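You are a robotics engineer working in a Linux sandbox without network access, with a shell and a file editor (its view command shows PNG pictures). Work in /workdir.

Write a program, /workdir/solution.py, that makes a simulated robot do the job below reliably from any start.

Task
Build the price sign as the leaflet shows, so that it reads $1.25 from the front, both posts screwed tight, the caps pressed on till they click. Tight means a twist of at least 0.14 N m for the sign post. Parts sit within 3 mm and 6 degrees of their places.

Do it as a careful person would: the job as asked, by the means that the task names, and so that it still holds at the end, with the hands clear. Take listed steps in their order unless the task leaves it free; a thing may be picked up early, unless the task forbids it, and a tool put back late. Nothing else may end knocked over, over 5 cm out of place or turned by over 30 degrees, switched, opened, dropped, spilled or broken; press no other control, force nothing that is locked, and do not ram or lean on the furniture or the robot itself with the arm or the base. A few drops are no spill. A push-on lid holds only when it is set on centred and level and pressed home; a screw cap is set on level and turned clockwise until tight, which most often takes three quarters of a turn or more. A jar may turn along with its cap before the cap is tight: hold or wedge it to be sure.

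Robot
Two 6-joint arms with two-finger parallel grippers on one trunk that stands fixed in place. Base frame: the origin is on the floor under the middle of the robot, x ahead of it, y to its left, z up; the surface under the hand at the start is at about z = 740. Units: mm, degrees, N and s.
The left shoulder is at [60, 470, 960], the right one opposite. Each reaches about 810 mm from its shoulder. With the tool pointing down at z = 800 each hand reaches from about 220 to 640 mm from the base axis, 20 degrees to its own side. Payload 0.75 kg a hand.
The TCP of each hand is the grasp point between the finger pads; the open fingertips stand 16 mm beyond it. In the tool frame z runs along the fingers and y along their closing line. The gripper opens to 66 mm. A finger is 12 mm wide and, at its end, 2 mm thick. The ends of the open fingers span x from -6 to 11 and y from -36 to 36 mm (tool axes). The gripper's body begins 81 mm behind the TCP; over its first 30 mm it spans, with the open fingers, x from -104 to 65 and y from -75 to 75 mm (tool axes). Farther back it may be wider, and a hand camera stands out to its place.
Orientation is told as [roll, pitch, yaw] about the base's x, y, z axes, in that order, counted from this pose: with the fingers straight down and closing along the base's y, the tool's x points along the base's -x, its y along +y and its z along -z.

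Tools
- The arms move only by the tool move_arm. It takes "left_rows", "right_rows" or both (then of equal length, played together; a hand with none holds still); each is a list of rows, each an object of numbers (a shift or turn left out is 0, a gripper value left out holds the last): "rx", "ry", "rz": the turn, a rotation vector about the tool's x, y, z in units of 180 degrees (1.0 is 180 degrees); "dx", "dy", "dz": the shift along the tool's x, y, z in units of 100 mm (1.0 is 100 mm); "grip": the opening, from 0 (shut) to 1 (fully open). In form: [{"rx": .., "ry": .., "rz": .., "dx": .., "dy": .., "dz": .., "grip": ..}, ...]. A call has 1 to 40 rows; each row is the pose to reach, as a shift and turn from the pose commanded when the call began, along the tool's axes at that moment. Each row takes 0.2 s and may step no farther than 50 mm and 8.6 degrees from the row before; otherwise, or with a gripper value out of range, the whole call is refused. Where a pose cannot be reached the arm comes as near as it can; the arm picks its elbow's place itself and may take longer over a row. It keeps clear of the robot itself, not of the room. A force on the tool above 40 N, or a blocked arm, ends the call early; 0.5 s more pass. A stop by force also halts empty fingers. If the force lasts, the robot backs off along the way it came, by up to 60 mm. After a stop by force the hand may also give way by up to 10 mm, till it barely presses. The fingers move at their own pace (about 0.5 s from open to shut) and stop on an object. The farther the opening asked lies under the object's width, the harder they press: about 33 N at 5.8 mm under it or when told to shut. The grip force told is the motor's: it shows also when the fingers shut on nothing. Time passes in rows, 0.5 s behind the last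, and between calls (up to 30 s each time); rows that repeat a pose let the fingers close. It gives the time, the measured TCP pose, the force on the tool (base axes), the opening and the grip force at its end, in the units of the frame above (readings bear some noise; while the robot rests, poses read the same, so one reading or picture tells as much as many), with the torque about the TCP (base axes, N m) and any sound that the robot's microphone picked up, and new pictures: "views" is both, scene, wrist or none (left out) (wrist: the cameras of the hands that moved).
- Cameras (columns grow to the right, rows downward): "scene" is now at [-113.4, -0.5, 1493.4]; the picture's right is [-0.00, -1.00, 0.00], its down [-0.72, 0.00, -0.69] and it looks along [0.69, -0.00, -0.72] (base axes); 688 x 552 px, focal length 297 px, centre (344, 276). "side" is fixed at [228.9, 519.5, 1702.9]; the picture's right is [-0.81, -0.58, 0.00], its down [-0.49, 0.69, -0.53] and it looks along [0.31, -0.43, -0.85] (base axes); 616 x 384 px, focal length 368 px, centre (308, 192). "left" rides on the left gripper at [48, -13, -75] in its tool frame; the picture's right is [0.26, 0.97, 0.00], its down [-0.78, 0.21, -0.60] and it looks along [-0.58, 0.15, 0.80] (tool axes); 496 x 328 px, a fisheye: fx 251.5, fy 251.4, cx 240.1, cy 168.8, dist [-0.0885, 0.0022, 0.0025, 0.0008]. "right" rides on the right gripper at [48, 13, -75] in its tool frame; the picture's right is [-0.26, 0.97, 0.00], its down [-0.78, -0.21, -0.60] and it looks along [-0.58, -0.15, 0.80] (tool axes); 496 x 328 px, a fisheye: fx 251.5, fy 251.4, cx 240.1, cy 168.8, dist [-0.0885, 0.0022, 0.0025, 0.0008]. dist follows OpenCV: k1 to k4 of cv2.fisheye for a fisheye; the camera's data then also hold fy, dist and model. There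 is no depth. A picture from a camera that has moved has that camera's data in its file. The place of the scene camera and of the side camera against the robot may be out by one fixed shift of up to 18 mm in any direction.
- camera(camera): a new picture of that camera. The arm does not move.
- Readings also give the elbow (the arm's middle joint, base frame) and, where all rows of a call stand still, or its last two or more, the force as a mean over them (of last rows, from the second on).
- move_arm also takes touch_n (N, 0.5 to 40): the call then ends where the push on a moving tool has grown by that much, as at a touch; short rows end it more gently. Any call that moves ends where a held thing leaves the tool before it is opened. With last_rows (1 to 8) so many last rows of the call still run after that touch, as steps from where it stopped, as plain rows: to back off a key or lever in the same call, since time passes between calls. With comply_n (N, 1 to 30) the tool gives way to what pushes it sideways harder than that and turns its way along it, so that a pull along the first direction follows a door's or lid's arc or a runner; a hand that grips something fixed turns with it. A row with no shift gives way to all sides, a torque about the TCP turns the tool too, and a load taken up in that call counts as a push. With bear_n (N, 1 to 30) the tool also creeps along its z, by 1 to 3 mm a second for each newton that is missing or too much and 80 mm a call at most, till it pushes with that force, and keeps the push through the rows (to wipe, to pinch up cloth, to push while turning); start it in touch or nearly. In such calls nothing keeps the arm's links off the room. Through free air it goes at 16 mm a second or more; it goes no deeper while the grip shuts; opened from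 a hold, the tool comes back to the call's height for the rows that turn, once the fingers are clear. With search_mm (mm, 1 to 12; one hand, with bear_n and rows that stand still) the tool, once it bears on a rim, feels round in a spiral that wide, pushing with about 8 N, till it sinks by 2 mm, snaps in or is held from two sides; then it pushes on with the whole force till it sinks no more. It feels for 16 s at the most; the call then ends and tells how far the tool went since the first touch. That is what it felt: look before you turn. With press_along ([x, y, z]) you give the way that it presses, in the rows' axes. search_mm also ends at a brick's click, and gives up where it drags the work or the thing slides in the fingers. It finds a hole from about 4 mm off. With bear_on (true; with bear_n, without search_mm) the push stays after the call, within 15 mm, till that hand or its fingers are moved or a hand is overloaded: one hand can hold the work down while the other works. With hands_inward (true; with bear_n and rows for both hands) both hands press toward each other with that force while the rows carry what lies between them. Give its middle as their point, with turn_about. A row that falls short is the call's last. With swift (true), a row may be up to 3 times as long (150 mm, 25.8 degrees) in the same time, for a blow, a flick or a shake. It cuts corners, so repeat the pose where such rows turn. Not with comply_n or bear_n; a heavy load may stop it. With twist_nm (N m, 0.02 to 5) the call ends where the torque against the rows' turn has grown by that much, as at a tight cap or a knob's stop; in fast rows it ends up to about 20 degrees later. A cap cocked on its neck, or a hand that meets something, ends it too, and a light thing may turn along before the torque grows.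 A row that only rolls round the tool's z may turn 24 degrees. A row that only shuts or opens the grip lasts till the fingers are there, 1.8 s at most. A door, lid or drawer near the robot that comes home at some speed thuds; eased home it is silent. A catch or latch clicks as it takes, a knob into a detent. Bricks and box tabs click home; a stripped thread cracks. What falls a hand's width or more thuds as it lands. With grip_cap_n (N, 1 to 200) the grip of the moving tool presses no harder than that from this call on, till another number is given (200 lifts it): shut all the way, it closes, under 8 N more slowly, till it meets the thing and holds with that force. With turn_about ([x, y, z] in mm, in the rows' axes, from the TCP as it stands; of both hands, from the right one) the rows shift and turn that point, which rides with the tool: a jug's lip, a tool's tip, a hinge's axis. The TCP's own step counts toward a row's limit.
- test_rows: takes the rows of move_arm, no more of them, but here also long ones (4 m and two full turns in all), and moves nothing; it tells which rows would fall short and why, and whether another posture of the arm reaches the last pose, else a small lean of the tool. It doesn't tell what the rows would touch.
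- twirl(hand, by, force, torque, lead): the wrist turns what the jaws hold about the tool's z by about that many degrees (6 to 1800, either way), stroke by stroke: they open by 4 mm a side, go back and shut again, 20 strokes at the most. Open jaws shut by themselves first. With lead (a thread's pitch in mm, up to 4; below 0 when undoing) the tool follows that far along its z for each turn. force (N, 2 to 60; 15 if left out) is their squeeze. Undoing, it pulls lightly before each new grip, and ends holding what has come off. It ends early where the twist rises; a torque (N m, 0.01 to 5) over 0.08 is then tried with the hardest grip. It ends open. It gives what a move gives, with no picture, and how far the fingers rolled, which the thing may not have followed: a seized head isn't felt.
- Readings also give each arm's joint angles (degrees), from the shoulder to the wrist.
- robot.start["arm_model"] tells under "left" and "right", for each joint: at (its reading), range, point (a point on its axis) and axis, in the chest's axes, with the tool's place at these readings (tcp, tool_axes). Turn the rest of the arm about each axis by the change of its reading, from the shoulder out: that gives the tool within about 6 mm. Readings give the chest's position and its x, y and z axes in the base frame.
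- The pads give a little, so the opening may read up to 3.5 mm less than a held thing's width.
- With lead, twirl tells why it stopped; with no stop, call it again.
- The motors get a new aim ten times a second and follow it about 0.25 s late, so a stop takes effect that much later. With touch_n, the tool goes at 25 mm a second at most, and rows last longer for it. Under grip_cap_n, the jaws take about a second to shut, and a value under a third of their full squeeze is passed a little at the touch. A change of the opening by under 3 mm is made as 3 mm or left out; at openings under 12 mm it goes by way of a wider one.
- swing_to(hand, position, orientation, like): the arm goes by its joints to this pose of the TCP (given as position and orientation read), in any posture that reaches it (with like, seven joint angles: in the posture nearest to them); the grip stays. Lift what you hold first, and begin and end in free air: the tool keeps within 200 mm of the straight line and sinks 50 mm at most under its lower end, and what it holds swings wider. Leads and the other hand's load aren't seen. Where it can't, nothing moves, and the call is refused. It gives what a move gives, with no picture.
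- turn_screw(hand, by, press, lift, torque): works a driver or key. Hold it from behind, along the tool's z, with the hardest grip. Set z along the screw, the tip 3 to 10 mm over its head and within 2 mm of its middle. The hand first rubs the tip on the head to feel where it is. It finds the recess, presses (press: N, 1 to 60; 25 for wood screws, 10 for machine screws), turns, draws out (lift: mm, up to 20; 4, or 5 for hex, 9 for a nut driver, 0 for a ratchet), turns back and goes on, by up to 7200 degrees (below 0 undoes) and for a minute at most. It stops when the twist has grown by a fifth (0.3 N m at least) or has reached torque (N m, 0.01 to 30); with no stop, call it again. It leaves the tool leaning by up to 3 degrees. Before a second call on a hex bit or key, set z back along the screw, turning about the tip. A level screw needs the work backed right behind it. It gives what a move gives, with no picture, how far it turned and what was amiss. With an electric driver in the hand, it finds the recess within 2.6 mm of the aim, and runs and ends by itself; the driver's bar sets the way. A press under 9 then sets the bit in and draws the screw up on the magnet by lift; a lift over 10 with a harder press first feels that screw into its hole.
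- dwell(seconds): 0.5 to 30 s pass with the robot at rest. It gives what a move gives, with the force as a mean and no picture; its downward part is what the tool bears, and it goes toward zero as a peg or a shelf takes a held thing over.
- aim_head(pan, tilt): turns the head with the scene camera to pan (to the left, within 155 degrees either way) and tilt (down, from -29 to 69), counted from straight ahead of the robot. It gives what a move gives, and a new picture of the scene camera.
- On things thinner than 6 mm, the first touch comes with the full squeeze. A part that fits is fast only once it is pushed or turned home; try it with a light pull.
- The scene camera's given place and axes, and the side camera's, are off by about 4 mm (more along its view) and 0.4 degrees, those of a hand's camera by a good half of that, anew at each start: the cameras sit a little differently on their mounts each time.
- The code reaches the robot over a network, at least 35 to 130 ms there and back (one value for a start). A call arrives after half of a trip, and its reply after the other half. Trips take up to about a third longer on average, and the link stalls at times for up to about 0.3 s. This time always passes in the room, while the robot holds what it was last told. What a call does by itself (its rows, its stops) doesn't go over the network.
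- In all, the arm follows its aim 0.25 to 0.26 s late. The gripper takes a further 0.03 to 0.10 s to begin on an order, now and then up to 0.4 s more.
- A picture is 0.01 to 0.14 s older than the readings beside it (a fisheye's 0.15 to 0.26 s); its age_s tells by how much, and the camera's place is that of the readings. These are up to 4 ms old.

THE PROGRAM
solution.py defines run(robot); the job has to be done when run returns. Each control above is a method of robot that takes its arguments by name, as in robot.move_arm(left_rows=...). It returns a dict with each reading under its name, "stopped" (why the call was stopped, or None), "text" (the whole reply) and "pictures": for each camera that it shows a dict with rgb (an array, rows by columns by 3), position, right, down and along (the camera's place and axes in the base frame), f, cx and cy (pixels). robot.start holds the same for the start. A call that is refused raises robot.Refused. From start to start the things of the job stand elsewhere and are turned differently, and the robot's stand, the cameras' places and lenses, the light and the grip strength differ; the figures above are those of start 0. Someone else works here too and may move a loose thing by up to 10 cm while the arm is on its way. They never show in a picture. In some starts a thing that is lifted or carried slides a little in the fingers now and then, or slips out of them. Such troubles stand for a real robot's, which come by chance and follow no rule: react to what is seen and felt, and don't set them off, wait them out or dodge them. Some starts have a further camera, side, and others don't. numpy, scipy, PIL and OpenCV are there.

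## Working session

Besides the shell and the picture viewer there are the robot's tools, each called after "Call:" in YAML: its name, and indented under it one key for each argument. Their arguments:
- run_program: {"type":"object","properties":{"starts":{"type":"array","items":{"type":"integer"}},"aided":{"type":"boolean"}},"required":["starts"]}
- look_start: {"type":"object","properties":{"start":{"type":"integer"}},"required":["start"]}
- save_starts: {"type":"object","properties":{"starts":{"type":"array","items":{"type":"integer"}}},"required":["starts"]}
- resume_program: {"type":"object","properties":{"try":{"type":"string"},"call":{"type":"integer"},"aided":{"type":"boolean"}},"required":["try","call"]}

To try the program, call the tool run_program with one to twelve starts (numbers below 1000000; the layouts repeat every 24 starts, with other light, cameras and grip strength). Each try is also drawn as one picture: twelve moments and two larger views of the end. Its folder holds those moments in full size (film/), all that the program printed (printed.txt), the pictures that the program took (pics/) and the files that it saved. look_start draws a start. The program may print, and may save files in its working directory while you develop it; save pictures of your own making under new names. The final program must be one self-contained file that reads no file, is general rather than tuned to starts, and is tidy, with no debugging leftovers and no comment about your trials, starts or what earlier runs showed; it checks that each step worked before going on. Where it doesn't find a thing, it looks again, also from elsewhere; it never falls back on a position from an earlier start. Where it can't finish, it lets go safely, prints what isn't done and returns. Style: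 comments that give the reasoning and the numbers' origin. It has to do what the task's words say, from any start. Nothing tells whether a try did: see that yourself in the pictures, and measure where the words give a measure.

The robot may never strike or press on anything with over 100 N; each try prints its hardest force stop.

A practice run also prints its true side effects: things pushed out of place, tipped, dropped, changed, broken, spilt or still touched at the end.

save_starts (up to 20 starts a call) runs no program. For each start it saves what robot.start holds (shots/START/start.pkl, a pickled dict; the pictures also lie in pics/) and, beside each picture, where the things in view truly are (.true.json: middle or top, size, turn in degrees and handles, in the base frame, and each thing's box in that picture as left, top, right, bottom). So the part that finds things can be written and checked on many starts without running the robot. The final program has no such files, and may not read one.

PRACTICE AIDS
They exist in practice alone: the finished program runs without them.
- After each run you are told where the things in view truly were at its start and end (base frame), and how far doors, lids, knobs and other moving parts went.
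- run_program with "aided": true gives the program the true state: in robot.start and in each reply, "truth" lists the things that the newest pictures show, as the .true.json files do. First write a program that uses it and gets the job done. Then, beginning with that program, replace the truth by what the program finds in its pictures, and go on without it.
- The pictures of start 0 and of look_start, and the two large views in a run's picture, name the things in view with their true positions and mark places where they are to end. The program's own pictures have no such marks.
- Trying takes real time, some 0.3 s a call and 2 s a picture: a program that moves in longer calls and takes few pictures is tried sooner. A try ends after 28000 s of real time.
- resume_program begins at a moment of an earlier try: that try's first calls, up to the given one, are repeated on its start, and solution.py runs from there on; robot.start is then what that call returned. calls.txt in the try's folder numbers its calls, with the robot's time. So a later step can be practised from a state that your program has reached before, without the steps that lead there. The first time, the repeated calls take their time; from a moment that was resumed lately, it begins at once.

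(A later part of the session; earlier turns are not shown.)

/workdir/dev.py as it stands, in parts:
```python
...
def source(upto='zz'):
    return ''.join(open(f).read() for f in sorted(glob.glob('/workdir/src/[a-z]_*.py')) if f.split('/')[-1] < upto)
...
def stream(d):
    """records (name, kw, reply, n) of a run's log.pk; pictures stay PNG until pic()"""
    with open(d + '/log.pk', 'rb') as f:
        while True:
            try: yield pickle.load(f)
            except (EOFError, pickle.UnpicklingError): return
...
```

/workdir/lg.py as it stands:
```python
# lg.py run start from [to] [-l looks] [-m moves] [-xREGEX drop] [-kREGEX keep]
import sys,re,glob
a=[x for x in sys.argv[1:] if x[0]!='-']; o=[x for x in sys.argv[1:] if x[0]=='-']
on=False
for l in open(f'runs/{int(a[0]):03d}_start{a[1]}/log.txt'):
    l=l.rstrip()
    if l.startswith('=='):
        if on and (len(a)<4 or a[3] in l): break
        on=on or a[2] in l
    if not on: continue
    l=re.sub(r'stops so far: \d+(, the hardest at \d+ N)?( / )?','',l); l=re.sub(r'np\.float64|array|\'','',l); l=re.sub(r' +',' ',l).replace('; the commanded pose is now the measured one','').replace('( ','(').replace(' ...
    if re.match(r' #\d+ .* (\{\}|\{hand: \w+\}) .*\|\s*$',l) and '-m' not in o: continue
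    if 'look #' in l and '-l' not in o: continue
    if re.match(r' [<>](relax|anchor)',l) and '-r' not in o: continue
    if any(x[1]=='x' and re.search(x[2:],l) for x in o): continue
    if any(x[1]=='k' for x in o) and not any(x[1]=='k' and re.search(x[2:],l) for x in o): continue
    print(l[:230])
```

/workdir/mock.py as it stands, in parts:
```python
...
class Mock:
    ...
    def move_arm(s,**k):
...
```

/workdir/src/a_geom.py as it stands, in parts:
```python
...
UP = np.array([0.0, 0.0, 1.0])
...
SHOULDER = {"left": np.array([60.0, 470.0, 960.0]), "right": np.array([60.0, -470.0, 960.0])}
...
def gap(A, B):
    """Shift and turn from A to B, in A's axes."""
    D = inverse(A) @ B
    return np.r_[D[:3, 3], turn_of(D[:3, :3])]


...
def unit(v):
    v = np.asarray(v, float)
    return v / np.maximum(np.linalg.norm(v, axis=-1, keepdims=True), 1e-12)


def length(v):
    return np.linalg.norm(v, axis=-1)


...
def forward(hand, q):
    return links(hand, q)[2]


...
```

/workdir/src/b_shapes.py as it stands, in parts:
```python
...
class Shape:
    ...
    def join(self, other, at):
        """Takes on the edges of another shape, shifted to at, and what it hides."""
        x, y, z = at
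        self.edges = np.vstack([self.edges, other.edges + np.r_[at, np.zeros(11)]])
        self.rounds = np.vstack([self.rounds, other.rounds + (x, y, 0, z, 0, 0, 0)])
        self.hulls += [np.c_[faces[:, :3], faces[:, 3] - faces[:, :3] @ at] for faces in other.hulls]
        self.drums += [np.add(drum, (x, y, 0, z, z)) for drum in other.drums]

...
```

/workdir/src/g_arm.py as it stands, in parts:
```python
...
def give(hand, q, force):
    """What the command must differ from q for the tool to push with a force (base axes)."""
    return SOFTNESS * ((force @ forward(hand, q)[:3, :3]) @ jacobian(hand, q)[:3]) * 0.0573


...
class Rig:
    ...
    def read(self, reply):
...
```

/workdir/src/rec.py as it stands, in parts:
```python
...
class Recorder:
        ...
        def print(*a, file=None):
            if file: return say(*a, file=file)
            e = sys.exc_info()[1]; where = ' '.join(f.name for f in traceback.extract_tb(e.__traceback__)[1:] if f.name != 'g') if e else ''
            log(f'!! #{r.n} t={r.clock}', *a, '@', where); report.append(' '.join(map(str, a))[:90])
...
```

```bash
cd /workdir && cat src/k_site.py
```

```text
# ---------------------------------------------------------------------------
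# Bringing the base to where both arms can work on it. It is too wide for the fingers,
# so it is slid over the table by its studs.
# ---------------------------------------------------------------------------

# The left arm must stand upright over both studs, and the right one must face the slots.
SITE = (355.0, 118.0, -28.0)
STUDS = np.array([(-STUD_X, STUD_Y), (STUD_X, STUD_Y)])
BASE_HALF = np.array([132.0, 47.5])
FRICTION_RADIUS = 131.0  # the base rubs on its corners; this decides how it swings behind a stud
SLIDING_FORCE = 9.0
REGRIP_COST, CLEARING_COST = 200.0, 400.0  # in mm of sliding


def on_base(states, points):
    """Where points of the base lie for each of its states (x, y, yaw)."""
    c, s = np.cos(np.radians(states[:, 2:3])), np.sin(np.radians(states[:, 2:3]))
    x, y = np.asarray(points, float).T
    return np.stack([states[:, 0:1] + c * x - s * y, states[:, 1:2] + s * x + c * y], -1)


def from_base(states, points):
    """For each state of the base, how far each point lies from it."""
    c, s = np.cos(np.radians(states[:, 2:3])), np.sin(np.radians(states[:, 2:3]))
    x, y = points[:, 0] - states[:, 0:1], points[:, 1] - states[:, 1:2]
    return np.hypot(np.maximum(np.abs(c * x + s * y) - BASE_HALF[0], 0),
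                    np.maximum(np.abs(c * y - s * x) - BASE_HALF[1], 0))


BASE_CORNERS = BASE_HALF * [(1, 1), (1, -1), (-1, -1), (-1, 1)]


def upright_span(arm):
    """How far from its shoulder a stud may be for the arm to rise straight off the post on it, which takes
    the TCP to 190 mm over the table. The arm's errors change this by about 10 mm."""
    shoulder = SHOULDER[arm.hand][:2]
    way = unit(on_base(np.array([SITE]), STUDS)[0, 1] - shoulder)
    return next((span for span in range(578, 562, -1)
                 if reserve(arm.aim(pose((*(shoulder + (span + 1) * way), TABLE + 190), tool_axes()), 1)) >= 0), 562)


def site_reserve(states, span):
    """By how many mm a state of the base is within what the later steps need."""
    left = span - length(on_base(states, STUDS) - SHOULDER["left"][:2]).max(1)
    wrists = on_base(states, [(x, STUD_Y - 141) for x in SLOT_X[::4]])  # the right one's, pitched by 45 degrees
    right = 548 - length(wrists - SHOULDER["right"][:2]).max(1)  # the screwing draws the base up to 18 mm away
    deck = on_base(states, BASE_CORNERS)[..., 0].min(1) - 200
    return np.min([left, right, deck, 2 * (20 - np.abs(wrap(states[:, 2] - SITE[2])))], 0)


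def slides():
    """Short pulls at either stud: the stud, the pull's length, and, in the base's frame,
    the base's step (x, y, yaw) and the force that it takes (x, y)."""
    found = []
    for stud, reach, angle in itertools.product((0, 1), (24.0, 9.0), np.radians(COMPASS)):
        across = np.array([-STUDS[stud, 1], STUDS[stud, 0]])
        pull = reach * np.array([np.cos(angle), np.sin(angle)])
        # Dry friction: the base turns by the pull's moment over the friction radius squared.
        force = np.linalg.solve(np.eye(2) + np.outer(across, across) / FRICTION_RADIUS ** 2, pull)
        yaw = np.degrees(across @ force / FRICTION_RADIUS ** 2)
        found.append((stud, reach, *(STUDS[stud] + pull - rot_z(yaw)[:2, :2] @ STUDS[stud]), yaw,
                      *(SLIDING_FORCE * force / np.hypot(length(force), across @ force / FRICTION_RADIUS))))
    return np.array(found)


SLIDES = slides()


def plan_slide(start, span, fixed, loose, barred):
    """A* over the base's states. loose lists (points, berth, is tall) of things that can be cleared away;
    no stud can be taken near the points in barred. Gives the states, the slides between them,
    and the indices of the things in the way."""
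    steps, first = SLIDES, np.array([start])
    berths = [min(berth, from_base(first, points).min() - 2) for points, berth, _ in loose]
    wall = min(12, from_base(first, fixed).min() - 2)
    deck = min(205, on_base(first, BASE_CORNERS)[..., 0].min() - 2)
    site = on_base(np.array([SITE]), STUDS)
    nodes = np.zeros((1000000, 9))  # x, y, yaw, stud, things hit (bits), cost, parent, is a goal, last slide
    nodes[0], count = (*start, -1, 0, 0, -1, 0, 0), 1
    cheapest = np.full((100, 100, 72, 2), np.inf)  # for cells of 10 mm and 5 degrees
    waiting, guesses = np.array([0]), np.zeros(1)
    while len(waiting) and count < len(nodes) - 300 * len(steps):
        order = np.argsort(guesses)
        now = min(300, np.sum(guesses <= guesses[order[0]] + 25))
        batch, waiting, guesses = waiting[order[:now]], waiting[order[now:]], guesses[order[now:]]
        if nodes[batch, 7].any():
            way = [nodes[batch[nodes[batch, 7] > 0][0]]]
            while way[0][6] >= 0:
                way.insert(0, nodes[int(way[0][6])])
            way = np.array(way)
            return way[:, :3], steps[way[1:, 8].astype(int)], [i for i in range(len(loose)) if int(way[-1, 4]) >> i & 1]
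        old, step = np.repeat(nodes[batch], len(steps), 0), np.tile(steps, (len(batch), 1))
        new = np.c_[on_base(nodes[batch], steps[:, 2:4]).reshape(-1, 2), old[:, 2] + step[:, 4], step[:, 0], old[:, 4:6],
                    np.repeat(batch, len(steps)), 0 * old[:, 0], np.tile(np.arange(len(steps)), len(batch))]
        taken, held = (np.where(step[:, :1] == 0, *on_base(states, STUDS).swapaxes(0, 1)) for states in (old, new))
        reach = np.min([length(np.array([taken, held]) - SHOULDER[hand][:2]).max(0) for hand in HANDS], 0)
        # The fingers have to be set anew for another stud, and also where the force takes another line.
        change = 1 - np.abs(np.sum(unit(step[:, 5:]) * unit(steps[old[:, 8].astype(int), 5:]), 1))
        new[:, 5] += (step[:, 1] * (1 + np.maximum(reach - 570, 0) / 60) + 2
                      + REGRIP_COST * np.where(old[:, 3] == step[:, 0], 0.6 * np.sqrt(np.abs(change)), 1))
        cells = np.ravel_multi_index(np.round(new[:, :4] / (10, 10, 5, 1)).astype(int).T, cheapest.shape, "wrap")
        corners = on_base(new, BASE_CORNERS)[..., 0]
        keep = ((new[:, 5] < cheapest.flat[cells] - 10) & (reach < 700) & (held[:, 0] > 245) & (corners.min(1) > deck)
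                & (corners.max(1) < 740))
        for point in barred:
            keep &= (old[:, 3] == step[:, 0]) | (length(held - point) > 60)
        keep[keep] = from_base(new[keep], fixed).min(1) > wall
        new, held, cells = new[keep], held[keep], cells[keep]
        studs, hit = on_base(new, STUDS), new[:, 4].astype(int)
        goal = site_reserve(new, span) > (span - 546) / 4  # half of the best that there is
        for i, (points, berth, tall) in enumerate(loose):
            near = from_base(new, points).min(1) < np.where(goal, berth + 6, berths[i])
            if tall:  # in the way of the hand as well
                near |= np.where(goal, length(studs - points.mean(0)).min(1), length(held - points.mean(0))) < 80
            new[:, 5] += CLEARING_COST * (near & (hit >> i & 1 == 0))
            hit |= near.astype(int) << i
        new[:, 4], new[:, 7] = hit, goal
        order = np.argsort(new[:, 5])
        order = order[np.unique(cells[order], return_index=True)[1]]
        order = order[new[order, 5] < cheapest.flat[cells[order]] - 10]
        cheapest.flat[cells[order]] = new[order, 5]
        new, fresh = new[order], count + np.arange(len(order))
        nodes[fresh], count = new, count + len(order)
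        # A degree of turn takes about 4 mm of pull.
        ahead = np.maximum(1.3 * (length(studs[order] - site).max(1) - 25), 4.5 * (np.abs(wrap(new[:, 2] - SITE[2])) - 15))
        waiting, guesses = np.r_[waiting, fresh], np.r_[guesses, new[:, 5] + np.maximum(ahead, 0)]
    raise Stuck("the base has no way to its working place")


def thinned(points, cell=14.0):
    return points[np.unique(np.round(points / cell), axis=0, return_index=True)[1]]


class Siting(Handling):
    def place_base(self, base):
        barred, cleared = [], []
        for _ in range(30):
            loose = [body for body in self.bodies if body.parent is None and body.kind in GRIPS]
            if any(body.lost for body in (base, *loose)):
                raise Stuck("something is no longer where it was")
            things = [(thinned(footprint(body)), 24 if body.kind == "post" else 14, body.kind == "post") for body in loose]
            start, span = state_of(base.pose), upright_span(self.left)
            if site_reserve(start[None], span)[0] > 0:
                return
            fixed = thinned(np.vstack([footprint(body) for body in self.all("rack", "stand")]), 25)
            states, steps, hit = plan_slide(start, span, fixed, things, barred)
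            swept = thinned(on_base(states, base.shape.skin[:, :2]).reshape(-1, 2))
            if hit:
                self.relocate(min((loose[i] for i in hit), key=lambda body: body.kind != "post"), swept)
            elif not self.pull(base, states, steps):
                # A post may stand where the hand would have to be; if not, the stud is out of reach.
                stud = on_base(start[None], STUDS)[0, int(steps[0, 0])]
                post = min(self.all("post"), key=lambda post: (post in cleared, length(stud - post.pose[:2, 3])))
                if post in cleared or length(stud - post.pose[:2, 3]) > 230:
                    barred.append(stud)
                else:
                    cleared.append(post)
                    self.relocate(post, swept)
        raise Stuck("the base does not come to its working place")

    def stud_grip(self, base, places, steps):
        """The (number of steps, arm, grip) that gets the base farthest."""
        options = []
        for arm, yaw, pitch in itertools.product(self.arms.values(), range(0, 360, 15), (0, 20, 35, 48)):
            grip = Grip((*STUDS[int(steps[0, 0])], 25.5 + pitch / 40), yaw, pitch, 9 + pitch / 30, 7.6, 24, pitch / 20)
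            # Pulled along the pads rather than across them, the stud creeps by up to 13 % of the way.
            along = np.abs(steps[:, 5:] @ rot_z(yaw)[:2, 0]) / SLIDING_FORCE
            creep = np.cumsum(steps[:, 1] * 0.13 * np.maximum(along - 0.35, 0.03) / 0.55)
            path = [arm.aim(places[0] @ grip.place, 1)]
            for place in places[1:1 + np.sum(creep < 4)]:
                q = arm.aim(place @ grip.place, 1)
                if min(reserve(q), reserve(path[0])) < 4 or np.abs(q - path[-1]).max() > 45:
                    break
                path.append(q)
            if len(path) > 1:
                score = len(path) - grip.cost / 3 - creep[len(path) - 2] / 3 - abs(path[0][5]) / 300
                options.append((score, path, arm, grip))
        best = (-99.0, 0, None, None)
        for score, path, arm, grip in sorted(options, key=lambda option: -option[0]):
            if score > best[0] and self.ease_of_taking(arm, base, base.pose, grip) is not None:
                obstacles = self.obstacles(arm, [base], other_arm=False)
                free = next((i for i, q in enumerate(path) if not self.can_pull(arm, q, obstacles)), len(path)) - 1
                if free > 0 and score + 1 + free - len(path) > best[0]:
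                    best = (score + 1 + free - len(path), free, arm, grip)
        return best[1:]

    def can_pull(self, arm, q, obstacles):
        """Whether the hand has room in a posture, and also on its way there or back, where it is open."""
        way = [(joints(arm.hand, forward(arm.hand, q) @ pose((0, 0, -back))), opening, needed)
               for back, opening, needed in ((0, 8, 10), (35, 32, 5), (70, FULL_OPENING, 5))]
        return all(at is None or self.room(arm, at, obstacles, needed, opening) >= needed for at, opening, needed in way)

    def pull(self, base, states, steps):
        """Slides the base through as many of the states as one grip on a stud allows."""
        other = (steps[:, 0] != steps[0, 0]) | (np.abs(states[1:, 2] - states[0, 2]) > 75)
        steps = steps[:np.argmax(np.r_[other, True])]
        places = [standing(*state) for state in states[:len(steps) + 1]]
        count, arm, grip = self.stud_grip(base, places, steps)
        if arm is None:
            return False
        self.make_room(arm, [joints(arm.hand, place @ grip.place) for place in places[:count + 1]])
        self.close_in(arm, base, grip)
        self.clasp(arm, grip, "stud")
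        seat, now = inverse(base.pose) @ arm.pose, base.pose @ inverse(places[0])
        effort, stopped = 1.0, None
        for i in list(range(count)) + [count - 1]:
            goal = now @ places[i + 1] @ seat
            q, force = arm.aim(goal), places[i][:3, :2] @ steps[i, 5:]
            stopped = q is None or self.follow(arm, [q], 70, push=effort * force, free=False)
            if stopped:
                break
            # The force is only known roughly: go by how far the hand is left behind.
            strain = give(arm.hand, q, force) / np.sqrt(SOFTNESS)
            effort = np.clip(effort + 0.7 * ((q - arm.q) / np.sqrt(SOFTNESS)) @ strain / (strain @ strain), 0.3, 1.8)
        self.relax(arm)
        self.grip(arm, grip.opening)
        self.lay(base, standing(*state_of(arm.pose @ inverse(seat))), 8.0, 6.0)
        self.back_off(arm, 70)
        self.grip(arm, FULL_OPENING)
        self.confirm(base, arm)
        return True
```

```bash
cd /workdir && python lg.py 028 211 bringing screwing | cut -c1-200 | head -60
```

```text
== bringing the base within reach #33 t=55.1 cpu=22
 >pull #33 t=55.1 (0, ([420.4, 101.72, 164.31]), ([344.42, 109.99, 326.16]), 40)
 <clasp #45 t=80.9 (stud, 7.3, 33.3)
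 <pull #57 t=95.5 (True, ([385.89, 155.86, -177.07]))
 >pull #57 t=95.5 (1, ([385.89, 155.86, -177.07]), ([344.02, 108.62, -35.04]), 35)
 <clasp #68 t=115.4 (stud, 7.3, 32.5)
 <pull #84 t=137.7 (True, ([417.91, 56.1, -137.27]))
 >pull #84 t=137.7 (0, ([417.91, 56.1, -137.27]), ([343.05, 114.08, -35.11]), 25)
 <clasp #96 t=160.9 (stud, 7.3, 33.1)
 <pull #114 t=186.3 (True, ([276.52, 72.17, -88.09]))
 >pull #114 t=186.3 (1, ([276.52, 72.17, -88.09]), ([343.77, 111.71, -37.88]), 15)
 <clasp #124 t=200.8 (stud, 7.3, 32.9)
 <pull #140 t=223.2 (True, ([333.34, 179.22, -47.56]))
 >pull #140 t=223.2 (0, ([333.34, 179.22, -47.56]), ([343.86, 113.15, -33.97]), 6)
 <clasp #151 t=241.7 (stud, 7.3, 33.1)
 #152 t=243.2 move_arm left {} -> p[262.1, 264.1, 771.7] F[0.6, 0.3, 7.6] T[0.02, 0.2, -0.07] w7.4 | stopped in row 5 (left hand): the force on the tool passed its limit at 50 N (the readings are from
 <pull #159 t=250.7 (True, ([332.76, 180.08, -47.46]))
 >pull #159 t=250.7 (0, ([332.76, 180.08, -47.46]), ([344.95, 107.57, -32.24]), 5)
 <clasp #167 t=260.1 (stud, 7.3, 33.3)
 #168 t=261.6 move_arm left {} -> p[262.8, 261.7, 771.7] F[2.4, -5.1, 2.1] T[0.25, 0.19, 0.18] w7.3 | stopped in row 5 (left hand): the force on the tool passed its limit at 40 N (the readings are fro
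 <pull #175 t=268.9 (True, ([334.62, 177.82, -47.24]))
 >pull #175 t=268.9 (0, ([334.62, 177.82, -47.24]), ([345.55, 116.06, -34.72]), 5)
 <clasp #183 t=278.3 (stud, 7.3, 32.7)
 #184 t=279.8 move_arm left {} -> p[263.8, 262.2, 771.6] F[0.7, -0.7, 7.5] T[0.0, 0.17, -0.01] w7.4 | stopped in row 5 (left hand): the force on the tool passed its limit at 52 N (the readings are fro
 <pull #191 t=287.1 (True, ([334.58, 178.55, -47.27]))
 >pull #191 t=287.1 (0, ([334.58, 178.55, -47.27]), ([345.48, 116.75, -34.75]), 5)
 <clasp #200 t=297.1 (stud, 7.3, 33.4)
 #201 t=298.6 move_arm left {} -> p[263.9, 259.9, 771.6] F[1.9, -3.6, 3.4] T[0.11, 0.19, 0.04] w7.3 | stopped in row 5 (left hand): the force on the tool passed its limit at 40 N (the readings are fro
 <pull #208 t=306.0 (True, ([336.07, 176.92, -47.17]))
 >pull #208 t=306.0 (1, ([336.07, 176.92, -47.17]), ([345.06, 121.84, -30.69]), 6)
 <clasp #218 t=324.0 (stud, 7.3, 32.8)
 <pull #226 t=333.2 (True, ([347.78, 189.29, -41.04]))
 >pull #226 t=333.2 (0, ([347.78, 189.29, -41.04]), ([360.04, 121.06, -23.81]), 5)
 <clasp #235 t=350.1 (stud, 7.3, 32.7)
 #236 t=351.6 move_arm left {} -> p[265.7, 262.6, 771.8] F[-0.9, 0.1, 7.4] T[0.11, -0.06, 0.11] w7.3 | stopped in row 5 (left hand): the force on the tool passed its limit at 41 N (the readings are fr
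 <pull #243 t=359.0 (True, ([347.91, 189.5, -40.7 ]))
 >pull #243 t=359.0 (0, ([347.91, 189.5, -40.7 ]), ([360.57, 121.34, -23.47]), 5)
 <clasp #251 t=368.8 (stud, 7.3, 32.7)
 #252 t=370.6 move_arm left {} -> p[265.4, 256.6, 771.7] F[-0.5, -1.6, 0.7] T[0.11, -0.06, 0.01] w7.3 | stopped in row 5 (left hand): the force on the tool passed its limit at 40 N (the readings are f
 <pull #259 t=378.0 (True, ([348.85, 185.23, -39.8 ]))
 >pull #259 t=378.0 (0, ([348.85, 185.23, -39.8 ]), ([362.59, 117.28, -22.56]), 5)
 <clasp #267 t=388.1 (stud, 7.3, 33.1)
 #268 t=389.7 move_arm left {} -> p[265.5, 253.0, 771.7] F[0.7, -3.2, 3.8] T[-0.06, -0.22, 0.08] w7.3 | stopped in row 5 (left hand): the force on the tool passed its limit at 40 N (the readings are f
 <pull #275 t=397.1 (True, ([349.74, 182.91, -39.24]))
 >pull #275 t=397.1 (0, ([349.74, 182.91, -39.24]), ([363.07, 119.19, -23.08]), 6)
 <clasp #283 t=406.7 (stud, 7.3, 33.4)
 #284 t=408.3 move_arm left {} -> p[266.0, 250.1, 771.6] F[2.0, -2.8, 2.4] T[0.0, 0.13, 0.08] w7.3 | stopped in row 5 (left hand): the force on the tool passed its limit at 40 N (the readings are from
 <pull #291 t=415.7 (True, ([350.73, 180.45, -38.83]))
 >pull #291 t=415.7 (0, ([350.73, 180.45, -38.83]), ([359.28, 118.28, -22.46]), 6)
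 <clasp #299 t=425.3 (stud, 7.3, 33.0)
 #300 t=426.9 move_arm left {} -> p[266.9, 247.3, 771.6] F[2.4, -4.8, -0.8] T[0.04, -0.12, 0.04] w7.3 | stopped in row 5 (left hand): the force on the tool passed its limit at 40 N (the readings are f
 <pull #307 t=434.3 (True, ([351.53, 178.77, -38.38]))
 >pull #307 t=434.3 (0, ([351.53, 178.77, -38.38]), ([360.57, 116.67, -22.01]), 6)
 <clasp #315 t=444.2 (stud, 7.3, 33.0)
 #316 t=446.4 move_arm left {} -> p[264.7, 229.9, 771.7] F[0.2, -4.4, -4.2] T[0.05, 0.05, -0.03] w7.3 | stopped in row 5 (left hand): the force on the tool passed its limit at 40 N (the readings are f
 <pull #323 t=453.8 (True, ([354.17, 165.06, -36.23]))
 >pull #323 t=453.8 (0, ([354.17, 165.06, -36.23]), ([362.6, 124.62, -26. ]), 4)
 <clasp #331 t=468.7 (stud, 7.1, 33.0)
 <pull #341 t=481.3 (True, ([357.53, 120.78, -24.34]))
```

```bash
cd /workdir && cat dev.py | head -50 && cat > t103.py <<'EOF'
# python t103.py run start n... : rows and readings round calls
import sys, numpy as np
from dev import stream
run,start=sys.argv[1:3]; ns=set(map(int,sys.argv[3:]))
np.set_printoptions(precision=2,suppress=True,linewidth=200)
for name,kw,r,n in stream(f'runs/{run}_start{start}/log.pk'):
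    if name!='note' and n in ns:
        h=kw.get('hand','left' if 'left_rows' in kw else 'right')
        print(n,name,h,r['clock'],r[h+'_position'],r[h+'_orientation'],'q',r[h+'_joint angles'],'F',r[h+'_contact_force'],r[h+'_torque'],r['stopped'])
        for row in kw.get(h+'_rows',[]): print('    ',np.array([row[k] for k in ('dx','dy','dz')])*100,np.array([row[k] for k in ('rx','ry','rz')])*180)
EOF
python t103.py 028 211 151 152 153 154 315 316 | cut -c1-260
```

```text
import pickle, zlib, glob, sys, json, time
import numpy as np
np.set_printoptions(precision=2, suppress=True, linewidth=200)
def source(upto='zz'):
    return ''.join(open(f).read() for f in sorted(glob.glob('/workdir/src/[a-z]_*.py')) if f.split('/')[-1] < upto)
def loadlog(d):
    return pickle.loads(zlib.decompress(open(d + '/log.pkz', 'rb').read()))
def draw(view, outlines, scale=2, gamma=0.7, crop=None):
    import cv2
    im = (255 * (view.rgb[..., ::-1] / 255) ** gamma).astype(np.uint8)
    im[~view.usable] = (im[~view.usable] * 0.6 + np.array([40, 0, 40])).astype(np.uint8)
    im = cv2.resize(im, None, fx=scale, fy=scale, interpolation=cv2.INTER_CUBIC)
    for o in outlines:
        ok = (o.weights * (np.abs(o.offsets) < 1.0)).max(1) > 0.15 if hasattr(o, 'weights') and len(o.pixels) else np.ones(len(o.pixels), bool)
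        for p, g in zip(o.pixels, ok):
            cv2.circle(im, tuple(np.round(((p + .5) * scale - .5) * 16).astype(int)), 12, (0, 255, 0) if g else (255, 0, 255), -1, cv2.LINE_AA, 4)
    if crop is not None:
        x, y, w, h = crop; im = im[int(y * scale):int((y + h) * scale), int(x * scale):int((x + w) * scale)]
    return im
def sheet(ims, cols, out='/workdir/v/a.png'):
    import cv2
    H = max(i.shape[0] for i in ims); W = max(i.shape[1] for i in ims)
    ims = [cv2.copyMakeBorder(i, 0, H - i.shape[0], 0, W - i.shape[1], 0) for i in ims]
    while len(ims) % cols: ims.append(np.zeros_like(ims[0]))
    cv2.imwrite(out, np.vstack([np.hstack(ims[i:i + cols]) for i in range(0, len(ims), cols)]))
def scatter(x, y, xl=None, yl=None, c=None, title='', W=260, H=300, line=False):
    import cv2
    x, y = np.asarray(x, float), np.asarray(y, float); xl = xl or (x.min(), x.max() + 1e-9); yl = yl or (y.min(), y.max() + 1e-9)
    im = np.full((H, W, 3), 255, np.uint8); P = lambda a, b: (int((a - xl[0]) / (xl[1] - xl[0]) * (W - 1)), int((yl[1] - b) / (yl[1] - yl[0]) * (H - 1)))
    def ticks(l): st = 10 ** np.floor(np.log10((l[1] - l[0]) / 2)); st *= 1 if (l[1] - l[0]) / st < 9 else 2 if (l[1] - l[0]) / st < 15 else 5; return np.arange(np.ceil(l[0] / st), l[1] / st) * st
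    for t in ticks(xl): cv2.line(im, P(t, yl[0]), P(t, yl[1]), (225,) * 3 if abs(t) > 1e-9 else (150,) * 3); cv2.putText(im, '%g' % t, (P(t, 0)[0] + 1, H - 3), 0, .33, (0, 0, 0))
    for t in ticks(yl): cv2.line(im, P(xl[0], t), P(xl[1], t), (225,) * 3 if abs(t) > 1e-9 else (150,) * 3); cv2.putText(im, '%g' % t, (2, P(0, t)[1] - 1), 0, .33, (0, 0, 0))
    c = np.zeros(len(x)) if c is None else np.asarray(c, float); c = cv2.applyColorMap((255 * (c - c.min()) / (np.ptp(c) + 1e-9)).astype(np.uint8)[None], cv2.COLORMAP_JET)[0]
    for a, b, k in zip(x, y, c): cv2.circle(im, P(a, b), 2, tuple(int(v) for v in k), -1)
    if line: cv2.polylines(im, [np.array([P(a, b) for a, b in zip(x, y)])], False, (0, 0, 0))
    cv2.putText(im, title, (30, 12), 0, .4, (0, 0, 0)); cv2.rectangle(im, (0, 0), (W - 1, H - 1), (0, 0, 0)); return im
def stream(d):
    """records (name, kw, reply, n) of a run's log.pk; pictures stay PNG until pic()"""
    with open(d + '/log.pk', 'rb') as f:
        while True:
            try: yield pickle.load(f)
            except (EOFError, pickle.UnpicklingError): return
def pic(p):
    import cv2
    return dict(p, rgb=cv2.imdecode(p['rgb'], 1))Traceback (most recent call last):
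  File "/workdir/t103.py", line 6, in <module>
    for name,kw,r,n in stream(f'runs/{run}_start{start}/log.pk'):
                       ~~~~~~^^^^^^^^^^^^^^^^^^^^^^^^^^^^^^^^^^^
  File "/workdir/dev.py", line 39, in stream
    with open(d + '/log.pk', 'rb') as f:
         ~~~~^^^^^^^^^^^^^^^^^^^^^
NotADirectoryError: [Errno 20] Not a directory: 'runs/028_start211/log.pk/log.pk'
```

```bash
cd /workdir && sed -i 's#/log.pk##' t103.py && python t103.py 028 211 151 152 153 154 315 316 | cut -c1-260
```

```text
151 move_arm left 241.7 [261.9, 264.5, 771.8] [0.0, -0.3, -172.4] q [45.4, 16.0, 0.0, 134.3, 0.4, 29.8, -127.4] F [1.2, -0.4, 6.1] [0.1, 0.13, 0.03] None
     [0. 0. 0.] [0. 0. 0.]
     [0. 0. 0.] [0. 0. 0.]
152 move_arm left 243.2 [262.1, 264.1, 771.7] [-0.8, -0.8, -170.8] q [45.4, 16.4, 0.0, 133.5, 0.2, 31.2, -125.6] F [0.6, 0.3, 7.6] [0.02, 0.2, -0.07] stopped in row 5 (left hand): the force on the tool passed its limit at 50 N (the readings are from after the 
     [ 6.86 18.83 -6.14] [-3.39  1.99 -0.05]
     [ 6.98 22.94 -5.4 ] [-3.3   1.87 -0.44]
     [ 7.48 31.18 -5.71] [-3.38  1.82 -1.19]
     [ 7.77 39.43 -6.01] [-3.46  1.77 -1.94]
     [ 7.83 43.55 -6.17] [-3.5   1.74 -2.32]
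153 swing_to left 244.0 [262.0, 264.1, 771.7] [-0.8, -0.7, -170.8] q [45.4, 16.4, 0.0, 133.6, 0.2, 31.1, -125.6] F [0.4, 1.4, 2.5] [-0.1, -0.05, 0.01] None
154 move_arm left 244.8 [262.0, 264.1, 771.7] [-0.8, -0.7, -170.8] q [45.4, 16.4, 0.0, 133.6, 0.2, 31.1, -125.6] F [-1.0, -0.2, 0.9] [-0.06, 0.05, 0.02] None
     [-0.1  -0.01  0.  ] [-0.   0.1 -0. ]
315 move_arm left 444.2 [265.8, 247.4, 773.1] [0.3, -0.2, -163.3] q [47.1, 17.3, 0.0, 131.2, 0.5, 31.3, -116.7] F [1.0, -1.7, 7.1] [0.31, 0.1, -0.05] None
     [0. 0. 0.] [0. 0. 0.]
     [0. 0. 0.] [0. 0. 0.]
316 move_arm left 446.4 [264.7, 229.9, 771.7] [-0.1, -0.4, -156.7] q [49.3, 19.1, 0.0, 128.2, 0.6, 32.9, -107.9] F [0.2, -4.4, -4.2] [0.05, 0.05, -0.03] stopped in row 5 (left hand): the force on the tool passed its limit at 40 N (the readings are from after t
     [-1.09 18.17 -6.17] [-3.03  0.7   0.26]
     [-3.06 21.92 -5.47] [-2.93  0.59 -0.47]
     [-6.74 29.44 -5.7 ] [-3.02  0.51 -1.92]
     [-10.66  36.88  -5.94] [-3.1   0.42 -3.36]
     [-12.72  40.57  -6.05] [-3.13  0.37 -4.08]
```

```bash
cd /workdir && cat > t104.py <<'EOF'
# forces in base pulls
import sys, re, glob, numpy as np
from dev import stream
np.set_printoptions(precision=1,suppress=True,linewidth=200)
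for d in sorted(glob.glob('runs/'+sys.argv[1])):
    txt=open(d+'/log.txt').read()
    spans=[(int(a),int(b)) for a,b in re.findall(r'<clasp #(\d+) t=\S+ \(.stud.*?<pull #(\d+)',txt,re.S)]
    rec={}
    for name,kw,r,n in stream(d):
        if name=='move_arm': rec[n]=(kw,{k:v for k,v in r.items() if k not in('pictures','truth')})
        if n>spans[-1][1]: break
    for a,b in spans:
        h='left' if 'left_rows' in rec[a][0] else 'right'; p=np.array(rec[a][1][h+'_position']); out=[]
        for n in range(a+1,b):
            if n not in rec: continue
            kw,r=rec[n]
            if 'grip' in kw[h+'_rows'][0]: break
            F=np.array(r[h+'_contact_force']); q=np.array(r[h+'_position'])
            out.append('%d:%d/%+d%s'%(np.linalg.norm(q-p),np.hypot(*F[:2]),F[2],'!' if r['stopped'] else '')); p=q
        q=rec[a][1][h+'_joint angles']
        print(d[-3:],a,h[0],'q2 %d q4 %d q5 %d q6 %d'%(q[1],q[3],q[4],q[5]),' '.join(out[:-1]))
EOF
python t104.py '028_*' | cut -c1-170
```

```text
200 48 l q2 40 q4 84 q5 -1 q6 53 9:13/+1 24:15/+0 36:14/+0 31:17/+0 25:18/+0 10:19/+0 16:20/-1 26:24/-2 1:14/-10
200 75 l q2 63 q4 47 q5 -36 q6 54 26:23/-6 22:19/-8 21:18/-6 24:12/-6 21:18/-9 24:16/-1 22:17/-1 22:16/-2 23:15/-3 23:13/-3 23:13/-2 22:13/-3 2:14/-2
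200 102 l q2 45 q4 78 q5 23 q6 50 9:8/+1!
200 121 l q2 25 q4 115 q5 -1 q6 38 17:12/-1 33:8/-10 6:18/+10
200 141 r q2 38 q4 89 q5 1 q6 49 2:9/+0 12:16/+6 30:14/+0 41:13/+0 25:15/+0 19:19/+0 20:21/+0 23:24/-3 1:22/-4
200 167 l q2 53 q4 62 q5 -15 q6 47 20:20/-6 23:17/-10 26:19/-6 23:18/+0 4:12/+0
200 190 l q2 20 q4 125 q5 0 q6 33 21:26/+19 11:10/-13
201 40 l q2 34 q4 97 q5 0 q6 49 19:15/+0 26:13/+0 20:13/+0 14:9/+0
201 81 l q2 57 q4 53 q5 -4 q6 51 5:17/+6 28:11/-5 69:5/-8 18:17/-8 9:30/-10 4:28/-11 19:26/-9 16:23/-11 25:22/-4 2:21/-3
202 35 l q2 57 q4 49 q5 0 q6 71 5:17/+4 28:15/+0 73:8/+0 21:12/-8 11:28/-6 2:22/-5
203 37 l q2 38 q4 89 q5 -1 q6 51 11:16/+6 30:12/-1 35:18/+0 24:14/-6 21:16/-7 22:18/-7 21:24/-4 9:26/-3 3:19/-12
203 65 l q2 59 q4 50 q5 -21 q6 62 27:21/+0 21:20/+0 22:19/+0 24:18/+0 22:18/+0 24:15/+0 22:15/-1 22:14/+0 24:15/+0 24:15/+0 27:15/+0 4:5/+6
203 91 l q2 41 q4 86 q5 13 q6 34 14:19/+9 20:15/+0 33:21/+5 39:18/+5 70:1/+0!
203 139 l q2 17 q4 130 q5 -1 q6 31 13:28/+18 30:17/-5 47:4/-2 3:4/-7
204 37 r q2 57 q4 52 q5 -18 q6 58 29:22/+0 23:20/-3 21:18/-4 22:18/-2 22:16/-3 22:14/-2 19:13/-1 19:15/-6 40:4/-4 13:5/-4
204 63 l q2 62 q4 47 q5 -31 q6 46 13:23/+0 6:21/-1 8:20/+0 24:17/+0 22:18/-1 0:16/-2
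204 85 l q2 58 q4 51 q5 -20 q6 63 28:22/+0 22:19/+0 22:17/-1 23:17/-1 22:17/+0 26:14/+0 23:14/+0 30:13/+0 22:14/+0 39:8/-1 6:10/+9
204 115 l q2 56 q4 54 q5 -4 q6 46 7:24/+4 21:14/+0 71:7/-1 9:16/+0 0:16/-2 1:23/-3 25:20/-1 25:22/-1 8:23/-3 23:20/-2 24:19/-4 0:17/-5
205 30 l q2 42 q4 89 q5 -37 q6 60 28:15/+3 23:15/-2 22:12/-3 23:16/+0 26:16/-3 0:8/-8
205 54 l q2 55 q4 58 q5 18 q6 50 25:21/-6 22:21/-5 24:20/-5 21:19/-5 25:17/+0 8:18/-3 21:16/+0 23:17/-1 24:14/-1 21:15/-3 0:15/+0
205 81 l q2 49 q4 67 q5 0 q6 60 13:12/+0 25:16/+2 30:13/+1 22:16/-1 20:23/+2 4:6/+2
206 32 l q2 42 q4 80 q5 -1 q6 57 28:20/+0 19:18/+0 24:18/+0 28:19/+0 7:19/+0 1:11/+3
206 56 l q2 50 q4 67 q5 14 q6 47 9:23/+0 17:22/+0 23:20/+0 17:17/+0 3:14/+6
207 31 l q2 61 q4 49 q5 12 q6 36 17:23/-5 16:19/+6 22:12/+2 25:2/+0!
207 50 l q2 58 q4 55 q5 7 q6 32 29:5/-7 6:16/-4 7:19/-4 20:21/-8 27:18/-3 29:16/-2 28:16/-6 24:16/-3 23:17/-4 21:16/-2 10:18/-4 6:12/+2
207 81 r q2 57 q4 58 q5 7 q6 29 5:23/+8 15:18/+7 27:11/+1!
207 100 r q2 58 q4 57 q5 -1 q6 28 7:11/+7 35:9/+0 5:13/+3 6:15/+1 29:14/-1 27:13/-5 21:14/+0 6:16/+6
207 125 l q2 58 q4 50 q5 19 q6 63 27:21/+1 22:19/+0 23:17/-2 22:18/-1 24:15/-2 22:15/-2 21:15/-2 29:0/+0!
207 151 l q2 32 q4 101 q5 0 q6 47 29:14/-1 22:13/-3 22:17/-5 0:11/+4
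208 52 l q2 40 q4 93 q5 26 q6 73 22:12/-1 11:13/+1 20:10/-3 24:15/+0 23:12/-4 22:16/-1 24:17/-1 23:18/+0 21:20/-1 14:2/-4!
208 80 r q2 48 q4 70 q5 1 q6 61 19:14/-2 27:16/-8 20:19/-5 3:3/-11
208 100 l q2 60 q4 53 q5 -41 q6 65 27:21/-7 20:21/-7 22:15/-6 21:18/-7 24:16/-6 24:16/+0 25:15/-3 26:13/-6 42:6/+0 4:8/+3 33:12/+0 0:9/-5
208 129 l q2 57 q4 55 q5 -8 q6 51 3:21/+5 18:19/+6 23:12/+0!
208 147 l q2 59 q4 50 q5 -16 q6 57 21:24/-5 23:21/-8 26:22/-7 23:21/-5 14:13/-6 12:7/-7
209 34 l q2 42 q4 81 q5 0 q6 53 28:20/-7 22:19/-7 20:19/-7 21:15/-8 8:17/-8 25:17/-3 22:15/-2 10:14/+0 20:15/-3 10:6/+0
209 60 l q2 48 q4 71 q5 -13 q6 42 7:18/+0 3:15/+0 23:15/+0 30:19/+0 3:5/+7
210 55 l q2 57 q4 51 q5 0 q6 70 6:25/-5 17:20/-5 25:23/+0 26:19/+0 6:10/+3
210 76 l q2 61 q4 48 q5 3 q6 33 6:22/-4 17:22/-6 21:18/-5 22:19/-4 24:18/+0 24:17/+0 24:18/+0 23:18/+0 23:18/+0 24:17/+0 23:17/+0 2:13/+15
210 104 l q2 39 q4 87 q5 1 q6 51 24:16/+0 24:16/+0 15:13/+2!
210 125 l q2 45 q4 75 q5 0 q6 57 29:17/+0 22:17/-1 23:16/-2 22:14/-4 22:14/-4 1:11/-2
210 147 l q2 45 q4 74 q5 0 q6 58 11:15/+0 27:14/+0 33:13/+0 32:12/+0 25:12/+0 22:12/+0 25:23/+2 13:21/-7
211 45 l q2 63 q4 42 q5 -19 q6 65 12:25/+0 9:26/+0 21:23/-1 23:22/+0 25:20/-1 1:2/+0
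211 68 l q2 28 q4 109 q5 0 q6 42 24:11/+0 21:16/+2 24:16/+2 26:15/-2 21:16/-3 8:16/-3 7:18/-4 22:21/-2 23:23/-2 0:22/-5
211 96 l q2 56 q4 52 q5 0 q6 70 25:21/-5 22:20/-3 23:19/+0 24:18/+0 12:18/+0 27:16/+0 6:15/+0 21:15/+0 23:15/+0 23:13/-1 23:12/-1 1:11/-1
211 124 l q2 55 q4 55 q5 0 q6 69 18:18/-7 42:5/-10 21:26/-6 15:11/-5 17:21/-6 11:17/-7 24:19/-7 17:21/-6 18:19/+0 7:5/+0
211 151 l q2 16 q4 134 q5 0 q6 29 0:0/+7!
211 167 l q2 15 q4 134 q5 0 q6 29 3:5/+2!
211 183 l q2 16 q4 133 q5 0 q6 29 0:0/+7!
211 200 l q2 16 q4 134 q5 0 q6 29 2:4/+3!
211 218 l q2 46 q4 72 q5 0 q6 60 0:9/+1 22:5/-6
211 235 l q2 16 q4 133 q5 0 q6 29 0:0/+7!
211 251 l q2 16 q4 133 q5 0 q6 29 6:1/+0!
211 267 l q2 16 q4 133 q5 0 q6 30 4:3/+3!
211 283 l q2 16 q4 132 q5 0 q6 30 4:3/+2!
211 299 l q2 17 q4 131 q5 0 q6 30 3:5/+0!
211 315 l q2 17 q4 131 q5 0 q6 31 17:4/-4!
211 331 l q2 19 q4 127 q5 0 q6 33 15:24/+7 29:7/-9 12:17/+2 7:6/-10
```

```bash
cd /workdir && cat > solution.py <<'EOF'
import numpy as np
ROWS = np.array([[6.86,18.83,-6.14,-3.39,1.99,-0.05],[6.98,22.94,-5.4,-3.3,1.87,-0.44],[7.48,31.18,-5.71,-3.38,1.82,-1.19],[7.77,39.43,-6.01,-3.46,1.77,-1.94],[7.83,43.55,-6.17,-3.5,1.74,-2.32]])
def run(robot):
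    last = np.zeros(6)
    for R in [ROWS[0]/3, ROWS[0]*2/3, *ROWS]:
        d = (R - last) / (100,100,100,180,180,180); last = R
        r = robot.move_arm(left_rows=[dict(zip(("dx","dy","dz","rx","ry","rz"), d.tolist()))])
        print(r['left_position'], r['left_orientation'], r['left_contact_force'], r['left_torque'], r['left_joint angles'], (r['stopped'] or '')[:70])
        if r['stopped']: break
    robot.camera(camera='scene')
EOF
head -c 600 runs/028_start211/calls.txt; grep -n -E '^ *15[0-3]\b' runs/028_start211/calls.txt | cut -c1-150
```

```text
1 1.7 s swing_to
2 1.8 s camera
3 3.7 s swing_to
4 3.8 s camera
5 5.2 s aim_head
6 5.3 s camera
7 20.1 s move_arm
8 21.2 s dwell
9 21.3 s camera
10 24.2 s move_arm
11 25.3 s dwell
12 25.4 s camera
13 29.0 s move_arm
14 30.1 s dwell
15 30.2 s camera
16 33.1 s move_arm
17 34.2 s dwell
18 34.3 s camera
19 36.8 s move_arm
20 38.0 s dwell
21 38.1 s camera
22 40.9 s move_arm
23 42.0 s dwell
24 42.1 s camera
25 46.6 s move_arm
26 47.6 s dwell
27 47.8 s camera
28 49.5 s move_arm
29 50.6 s dwell
30 50.7 s camera
31 54.0 s move_arm
32 55.1 s dwell
33 55.2 s camera
34 68.4 s move_arm
35 69.5 s dwell
36 6150:150 240.5 s move_arm
151:151 241.7 s move_arm
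152:152 243.2 s move_arm
153:153 244.0 s swing_to
```

Call:
resume_program:
  try: "runs/028_start211"
  call: 151
  aided: true

```text
start 211: the program ran to its end; ended at 246 s after 6 calls; force stops 1, the hardest at 40 N; side effects: sign base is still touched; picture: runs/029_start211/film.png
truly, at the start (base frame, mm): sign base middle [423.0, 99.0, 755.0], turned 164.0 degrees; tile rail middle [585.0, -61.0, 750.0], turned -8.0 degrees; five tile middle [588.0, -162.0, 780.0], turned -90.0 degrees; dollar tile middle [588.0, -266.0, 780.0], turned -90.0 degrees; point tile middle [588.0, -318.0, 780.0], turned -90.0 degrees; two tile middle [653.0, -188.0, 812.0], turned -90.0 degrees; one tile middle [653.0, -292.0, 812.0], turned -90.0 degrees; grooved rail middle [408.0, -171.0, 751.0], turned -91.0 degrees; red header card middle [660.0, 320.0, 786.0], turned -90.0 degrees; white foot card middle [616.0, 320.0, 767.0], turned -90.0 degrees; sign post middle [389.0, 253.0, 813.0], turned 80.0 degrees; sign post middle [380.0, 313.0, 813.0], turned 114.0 degrees; post cap middle [575.0, 319.0, 751.0], turned 66.0 degrees; post cap middle [600.0, 494.0, 751.0], turned 10.0 degrees; divider middle [513.0, -635.0, 773.0], turned 0.0 degrees; divider middle [513.0, -595.0, 773.0], turned 0.0 degrees
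truly, at the end (base frame, mm): sign base middle [336.0, 176.0, 755.0], turned -47.0 degrees; tile rail middle [585.0, -61.0, 750.0], turned -8.0 degrees; five tile middle [588.0, -162.0, 780.0], turned -90.0 degrees; dollar tile middle [588.0, -266.0, 780.0], turned -90.0 degrees; point tile middle [588.0, -318.0, 780.0], turned -90.0 degrees; two tile middle [653.0, -188.0, 812.0], turned -90.0 degrees; one tile middle [653.0, -292.0, 812.0], turned -90.0 degrees; grooved rail middle [408.0, -171.0, 751.0], turned -91.0 degrees; red header card middle [660.0, 320.0, 786.0], turned -90.0 degrees; white foot card middle [616.0, 320.0, 767.0], turned -90.0 degrees; sign post middle [389.0, 253.0, 813.0], turned 80.0 degrees; sign post middle [380.0, 313.0, 813.0], turned 114.0 degrees; post cap middle [575.0, 319.0, 751.0], turned 66.0 degrees; post cap middle [600.0, 494.0, 751.0], turned 10.0 degrees; three tile middle [588.0, -214.0, 780.0], turned -90.0 degrees; seven tile middle [653.0, -240.0, 812.0], turned -90.0 degrees
[261.7, 264.4, 771.6] [0.0, -0.2, -172.3] [-2.7, 6.7, 5.1] [0.09, 0.17, 0.03] [45.4, 16.0, 0.0, 134.3, 0.3, 29.8, -127.2] 
[261.8, 264.3, 771.6] [0.0, -0.3, -172.2] [-8.3, 12.8, 4.6] [0.02, -0.24, -0.08] [45.4, 16.0, 0.0, 134.3, 0.4, 29.8, -127.2] 
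[261.9, 264.2, 771.6] [0.1, -0.3, -171.7] [-10.0, 17.1, 9.6] [0.28, 0.11, -0.04] [45.4, 16.0, 0.0, 134.3, 0.4, 29.8, -126.7] 
[262.1, 264.1, 771.6] [0.0, -0.3, -171.0] [-15.2, 24.5, 16.0] [0.09, -0.17, 0.15] [45.4, 16.1, 0.0, 134.2, 0.4, 29.9, -126.1] 
[263.2, 262.1, 771.5] [-0.2, -0.7, -169.9] [-0.2, -0.9, 3.5] [-0.08, -0.22, 0.07] [45.3, 16.4, 0.0, 133.5, 0.8, 30.7, -125.3] stopped in row 1 (left hand): the force on the tool passed its limit a
```

```bash
cd /workdir && cp bak/final025.py solution.py && ls runs | tail -2
```

```text
028_start211
029_start211
```

```bash
cd /workdir && cat > /tmp/g.py <<'EOF'
from dev import source
exec(source('h'))
np.set_printoptions(precision=2,suppress=True)
for q in ([45.4,16,134.3,0.4,29.8,-127.4],[20,40,85,0,55,0],[20,57,52,0,70,0],[20,58,57,0,29,0]):
    q=np.array(q,float); T=forward('left',q); out=unit((T[:3,3]-SHOULDER['left'])*(1,1,0)); tan=np.cross(UP,out)
    C=np.array([T[:3,:3]@gap(T,forward('left',q+give('left',q,f)))[:3] for f in (out,tan,UP)])@np.array([out,tan,UP]).T
    print(length((T[:3,3]-SHOULDER['left'])[:2]).round(), 'C',C.ravel(),'K·out',np.linalg.solve(C,[1,0,0]), 'row for 5N up',gap(T,forward('left',q+give('left',q,5*UP))))
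EOF
PYTHONPATH=/workdir python /tmp/g.py
```

```text
Traceback (most recent call last):
  File "/tmp/g.py", line 2, in <module>
    exec(source('h'))
    ~~~~^^^^^^^^^^^^^
  File "<string>", line 13, in <module>
ModuleNotFoundError: No module named 'cv2'
```

```bash
cd /workdir && cp /tmp/g.py t105.py && python t105.py
```

```text
288.0 C [2.06 0.01 0.56 0.   1.5  0.   0.56 0.   0.47] K·out [ 0.72 -0.   -0.86] row for 5N up [ 1.66  2.22 -2.35 -0.45  0.34 -0.  ]
484.0 C [ 1.7   0.    0.82 -0.02  4.21  0.    0.81 -0.    1.31] K·out [ 0.84  0.   -0.52] row for 5N up [-4.01  0.   -6.58  0.   -0.94 -0.  ]
571.0 C [ 1.47  0.    0.88 -0.03  5.79  0.    0.87  0.    1.81] K·out [ 0.96  0.   -0.46] row for 5N up [-4.47  0.   -9.03  0.   -1.12  0.  ]
675.0 C [ 1.12  0.    1.49 -0.03  6.7   0.    1.48  0.    3.02] K·out [ 2.56  0.01 -1.25] row for 5N up [-14.82   0.    -8.05   0.    -2.13   0.  ]
```

```bash
cd /workdir && cat > solution.py <<'EOF'
import numpy as np
ROWS = np.array([[6.86,18.83,-6.14,-3.39,1.99,-0.05],[6.98,22.94,-5.4,-3.3,1.87,-0.44],[7.48,31.18,-5.71,-3.38,1.82,-1.19],[7.77,39.43,-6.01,-3.46,1.77,-1.94],[7.83,43.55,-6.17,-3.5,1.74,-2.32]]) + [1.66, 2.22, -2.35, -0.45, 0.34, 0]
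def run(robot):
    last = np.zeros(6)
    for R in ROWS:
        d = (R - last) / (100,100,100,180,180,180); last = R
        r = robot.move_arm(left_rows=[dict(zip(("dx","dy","dz","rx","ry","rz"), d.tolist()))])
        print(r['left_position'], r['left_orientation'], r['left_contact_force'], r['left_torque'], r['left_joint angles'], (r['stopped'] or '')[:70])
        if r['stopped']: break
EOF
```

```text
(no output)
```

Call:
resume_program:
  try: "runs/028_start211"
  call: 151
  aided: true

```text
start 211: the program ran to its end; ended at 246 s after 5 calls; force stops 0; side effects: sign base is still touched; picture: runs/030_start211/film.png
truly, at the start (base frame, mm): sign base middle [423.0, 99.0, 755.0], turned 164.0 degrees; tile rail middle [585.0, -61.0, 750.0], turned -8.0 degrees; five tile middle [588.0, -162.0, 780.0], turned -90.0 degrees; dollar tile middle [588.0, -266.0, 780.0], turned -90.0 degrees; point tile middle [588.0, -318.0, 780.0], turned -90.0 degrees; two tile middle [653.0, -188.0, 812.0], turned -90.0 degrees; one tile middle [653.0, -292.0, 812.0], turned -90.0 degrees; grooved rail middle [408.0, -171.0, 751.0], turned -91.0 degrees; red header card middle [660.0, 320.0, 786.0], turned -90.0 degrees; white foot card middle [616.0, 320.0, 767.0], turned -90.0 degrees; sign post middle [389.0, 253.0, 813.0], turned 80.0 degrees; sign post middle [380.0, 313.0, 813.0], turned 114.0 degrees; post cap middle [575.0, 319.0, 751.0], turned 66.0 degrees; post cap middle [600.0, 494.0, 751.0], turned 10.0 degrees; divider middle [513.0, -635.0, 773.0], turned 0.0 degrees; divider middle [513.0, -595.0, 773.0], turned 0.0 degrees
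truly, at the end (base frame, mm): sign base middle [345.0, 151.0, 755.0], turned -44.0 degrees; tile rail middle [585.0, -61.0, 750.0], turned -8.0 degrees; five tile middle [588.0, -162.0, 780.0], turned -90.0 degrees; dollar tile middle [588.0, -266.0, 780.0], turned -90.0 degrees; point tile middle [588.0, -318.0, 780.0], turned -90.0 degrees; two tile middle [653.0, -188.0, 812.0], turned -90.0 degrees; one tile middle [653.0, -292.0, 812.0], turned -90.0 degrees; grooved rail middle [408.0, -171.0, 751.0], turned -91.0 degrees; red header card middle [660.0, 320.0, 786.0], turned -90.0 degrees; white foot card middle [616.0, 320.0, 767.0], turned -90.0 degrees; sign post middle [389.0, 253.0, 813.0], turned 80.0 degrees; sign post middle [380.0, 313.0, 813.0], turned 114.0 degrees; post cap middle [575.0, 319.0, 751.0], turned 66.0 degrees; post cap middle [600.0, 494.0, 751.0], turned 10.0 degrees; three tile middle [588.0, -214.0, 780.0], turned -90.0 degrees; seven tile middle [653.0, -240.0, 812.0], turned -90.0 degrees
[262.0, 264.2, 771.6] [0.2, -0.3, -171.7] [-9.9, 16.7, 9.6] [0.35, 0.14, -0.03] [45.3, 16.0, 0.0, 134.3, 0.5, 29.7, -126.9] 
[263.6, 260.4, 771.7] [0.5, -0.1, -171.2] [-9.1, 13.4, -3.5] [0.51, 0.35, -0.03] [45.6, 16.2, 0.0, 133.8, 0.6, 29.5, -126.2] 
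[266.1, 248.3, 771.8] [1.2, 0.0, -170.6] [-9.5, 14.2, -3.5] [0.27, 0.08, 0.05] [46.7, 17.1, 0.0, 132.0, 1.3, 29.8, -125.1] 
[265.8, 236.7, 772.3] [1.4, 0.2, -170.5] [-7.8, 9.2, -7.8] [0.46, 0.15, -0.01] [48.3, 17.9, 0.0, 130.4, 1.0, 30.4, -123.1] 
[267.3, 232.9, 772.4] [1.6, 0.1, -170.5] [-9.4, 10.0, -7.9] [0.24, -0.06, -0.09] [48.3, 18.2, 0.0, 129.7, 1.5, 30.6, -123.5]
```

```bash
cd /workdir && cp bak/final025.py solution.py
```

```text
(no output)
```

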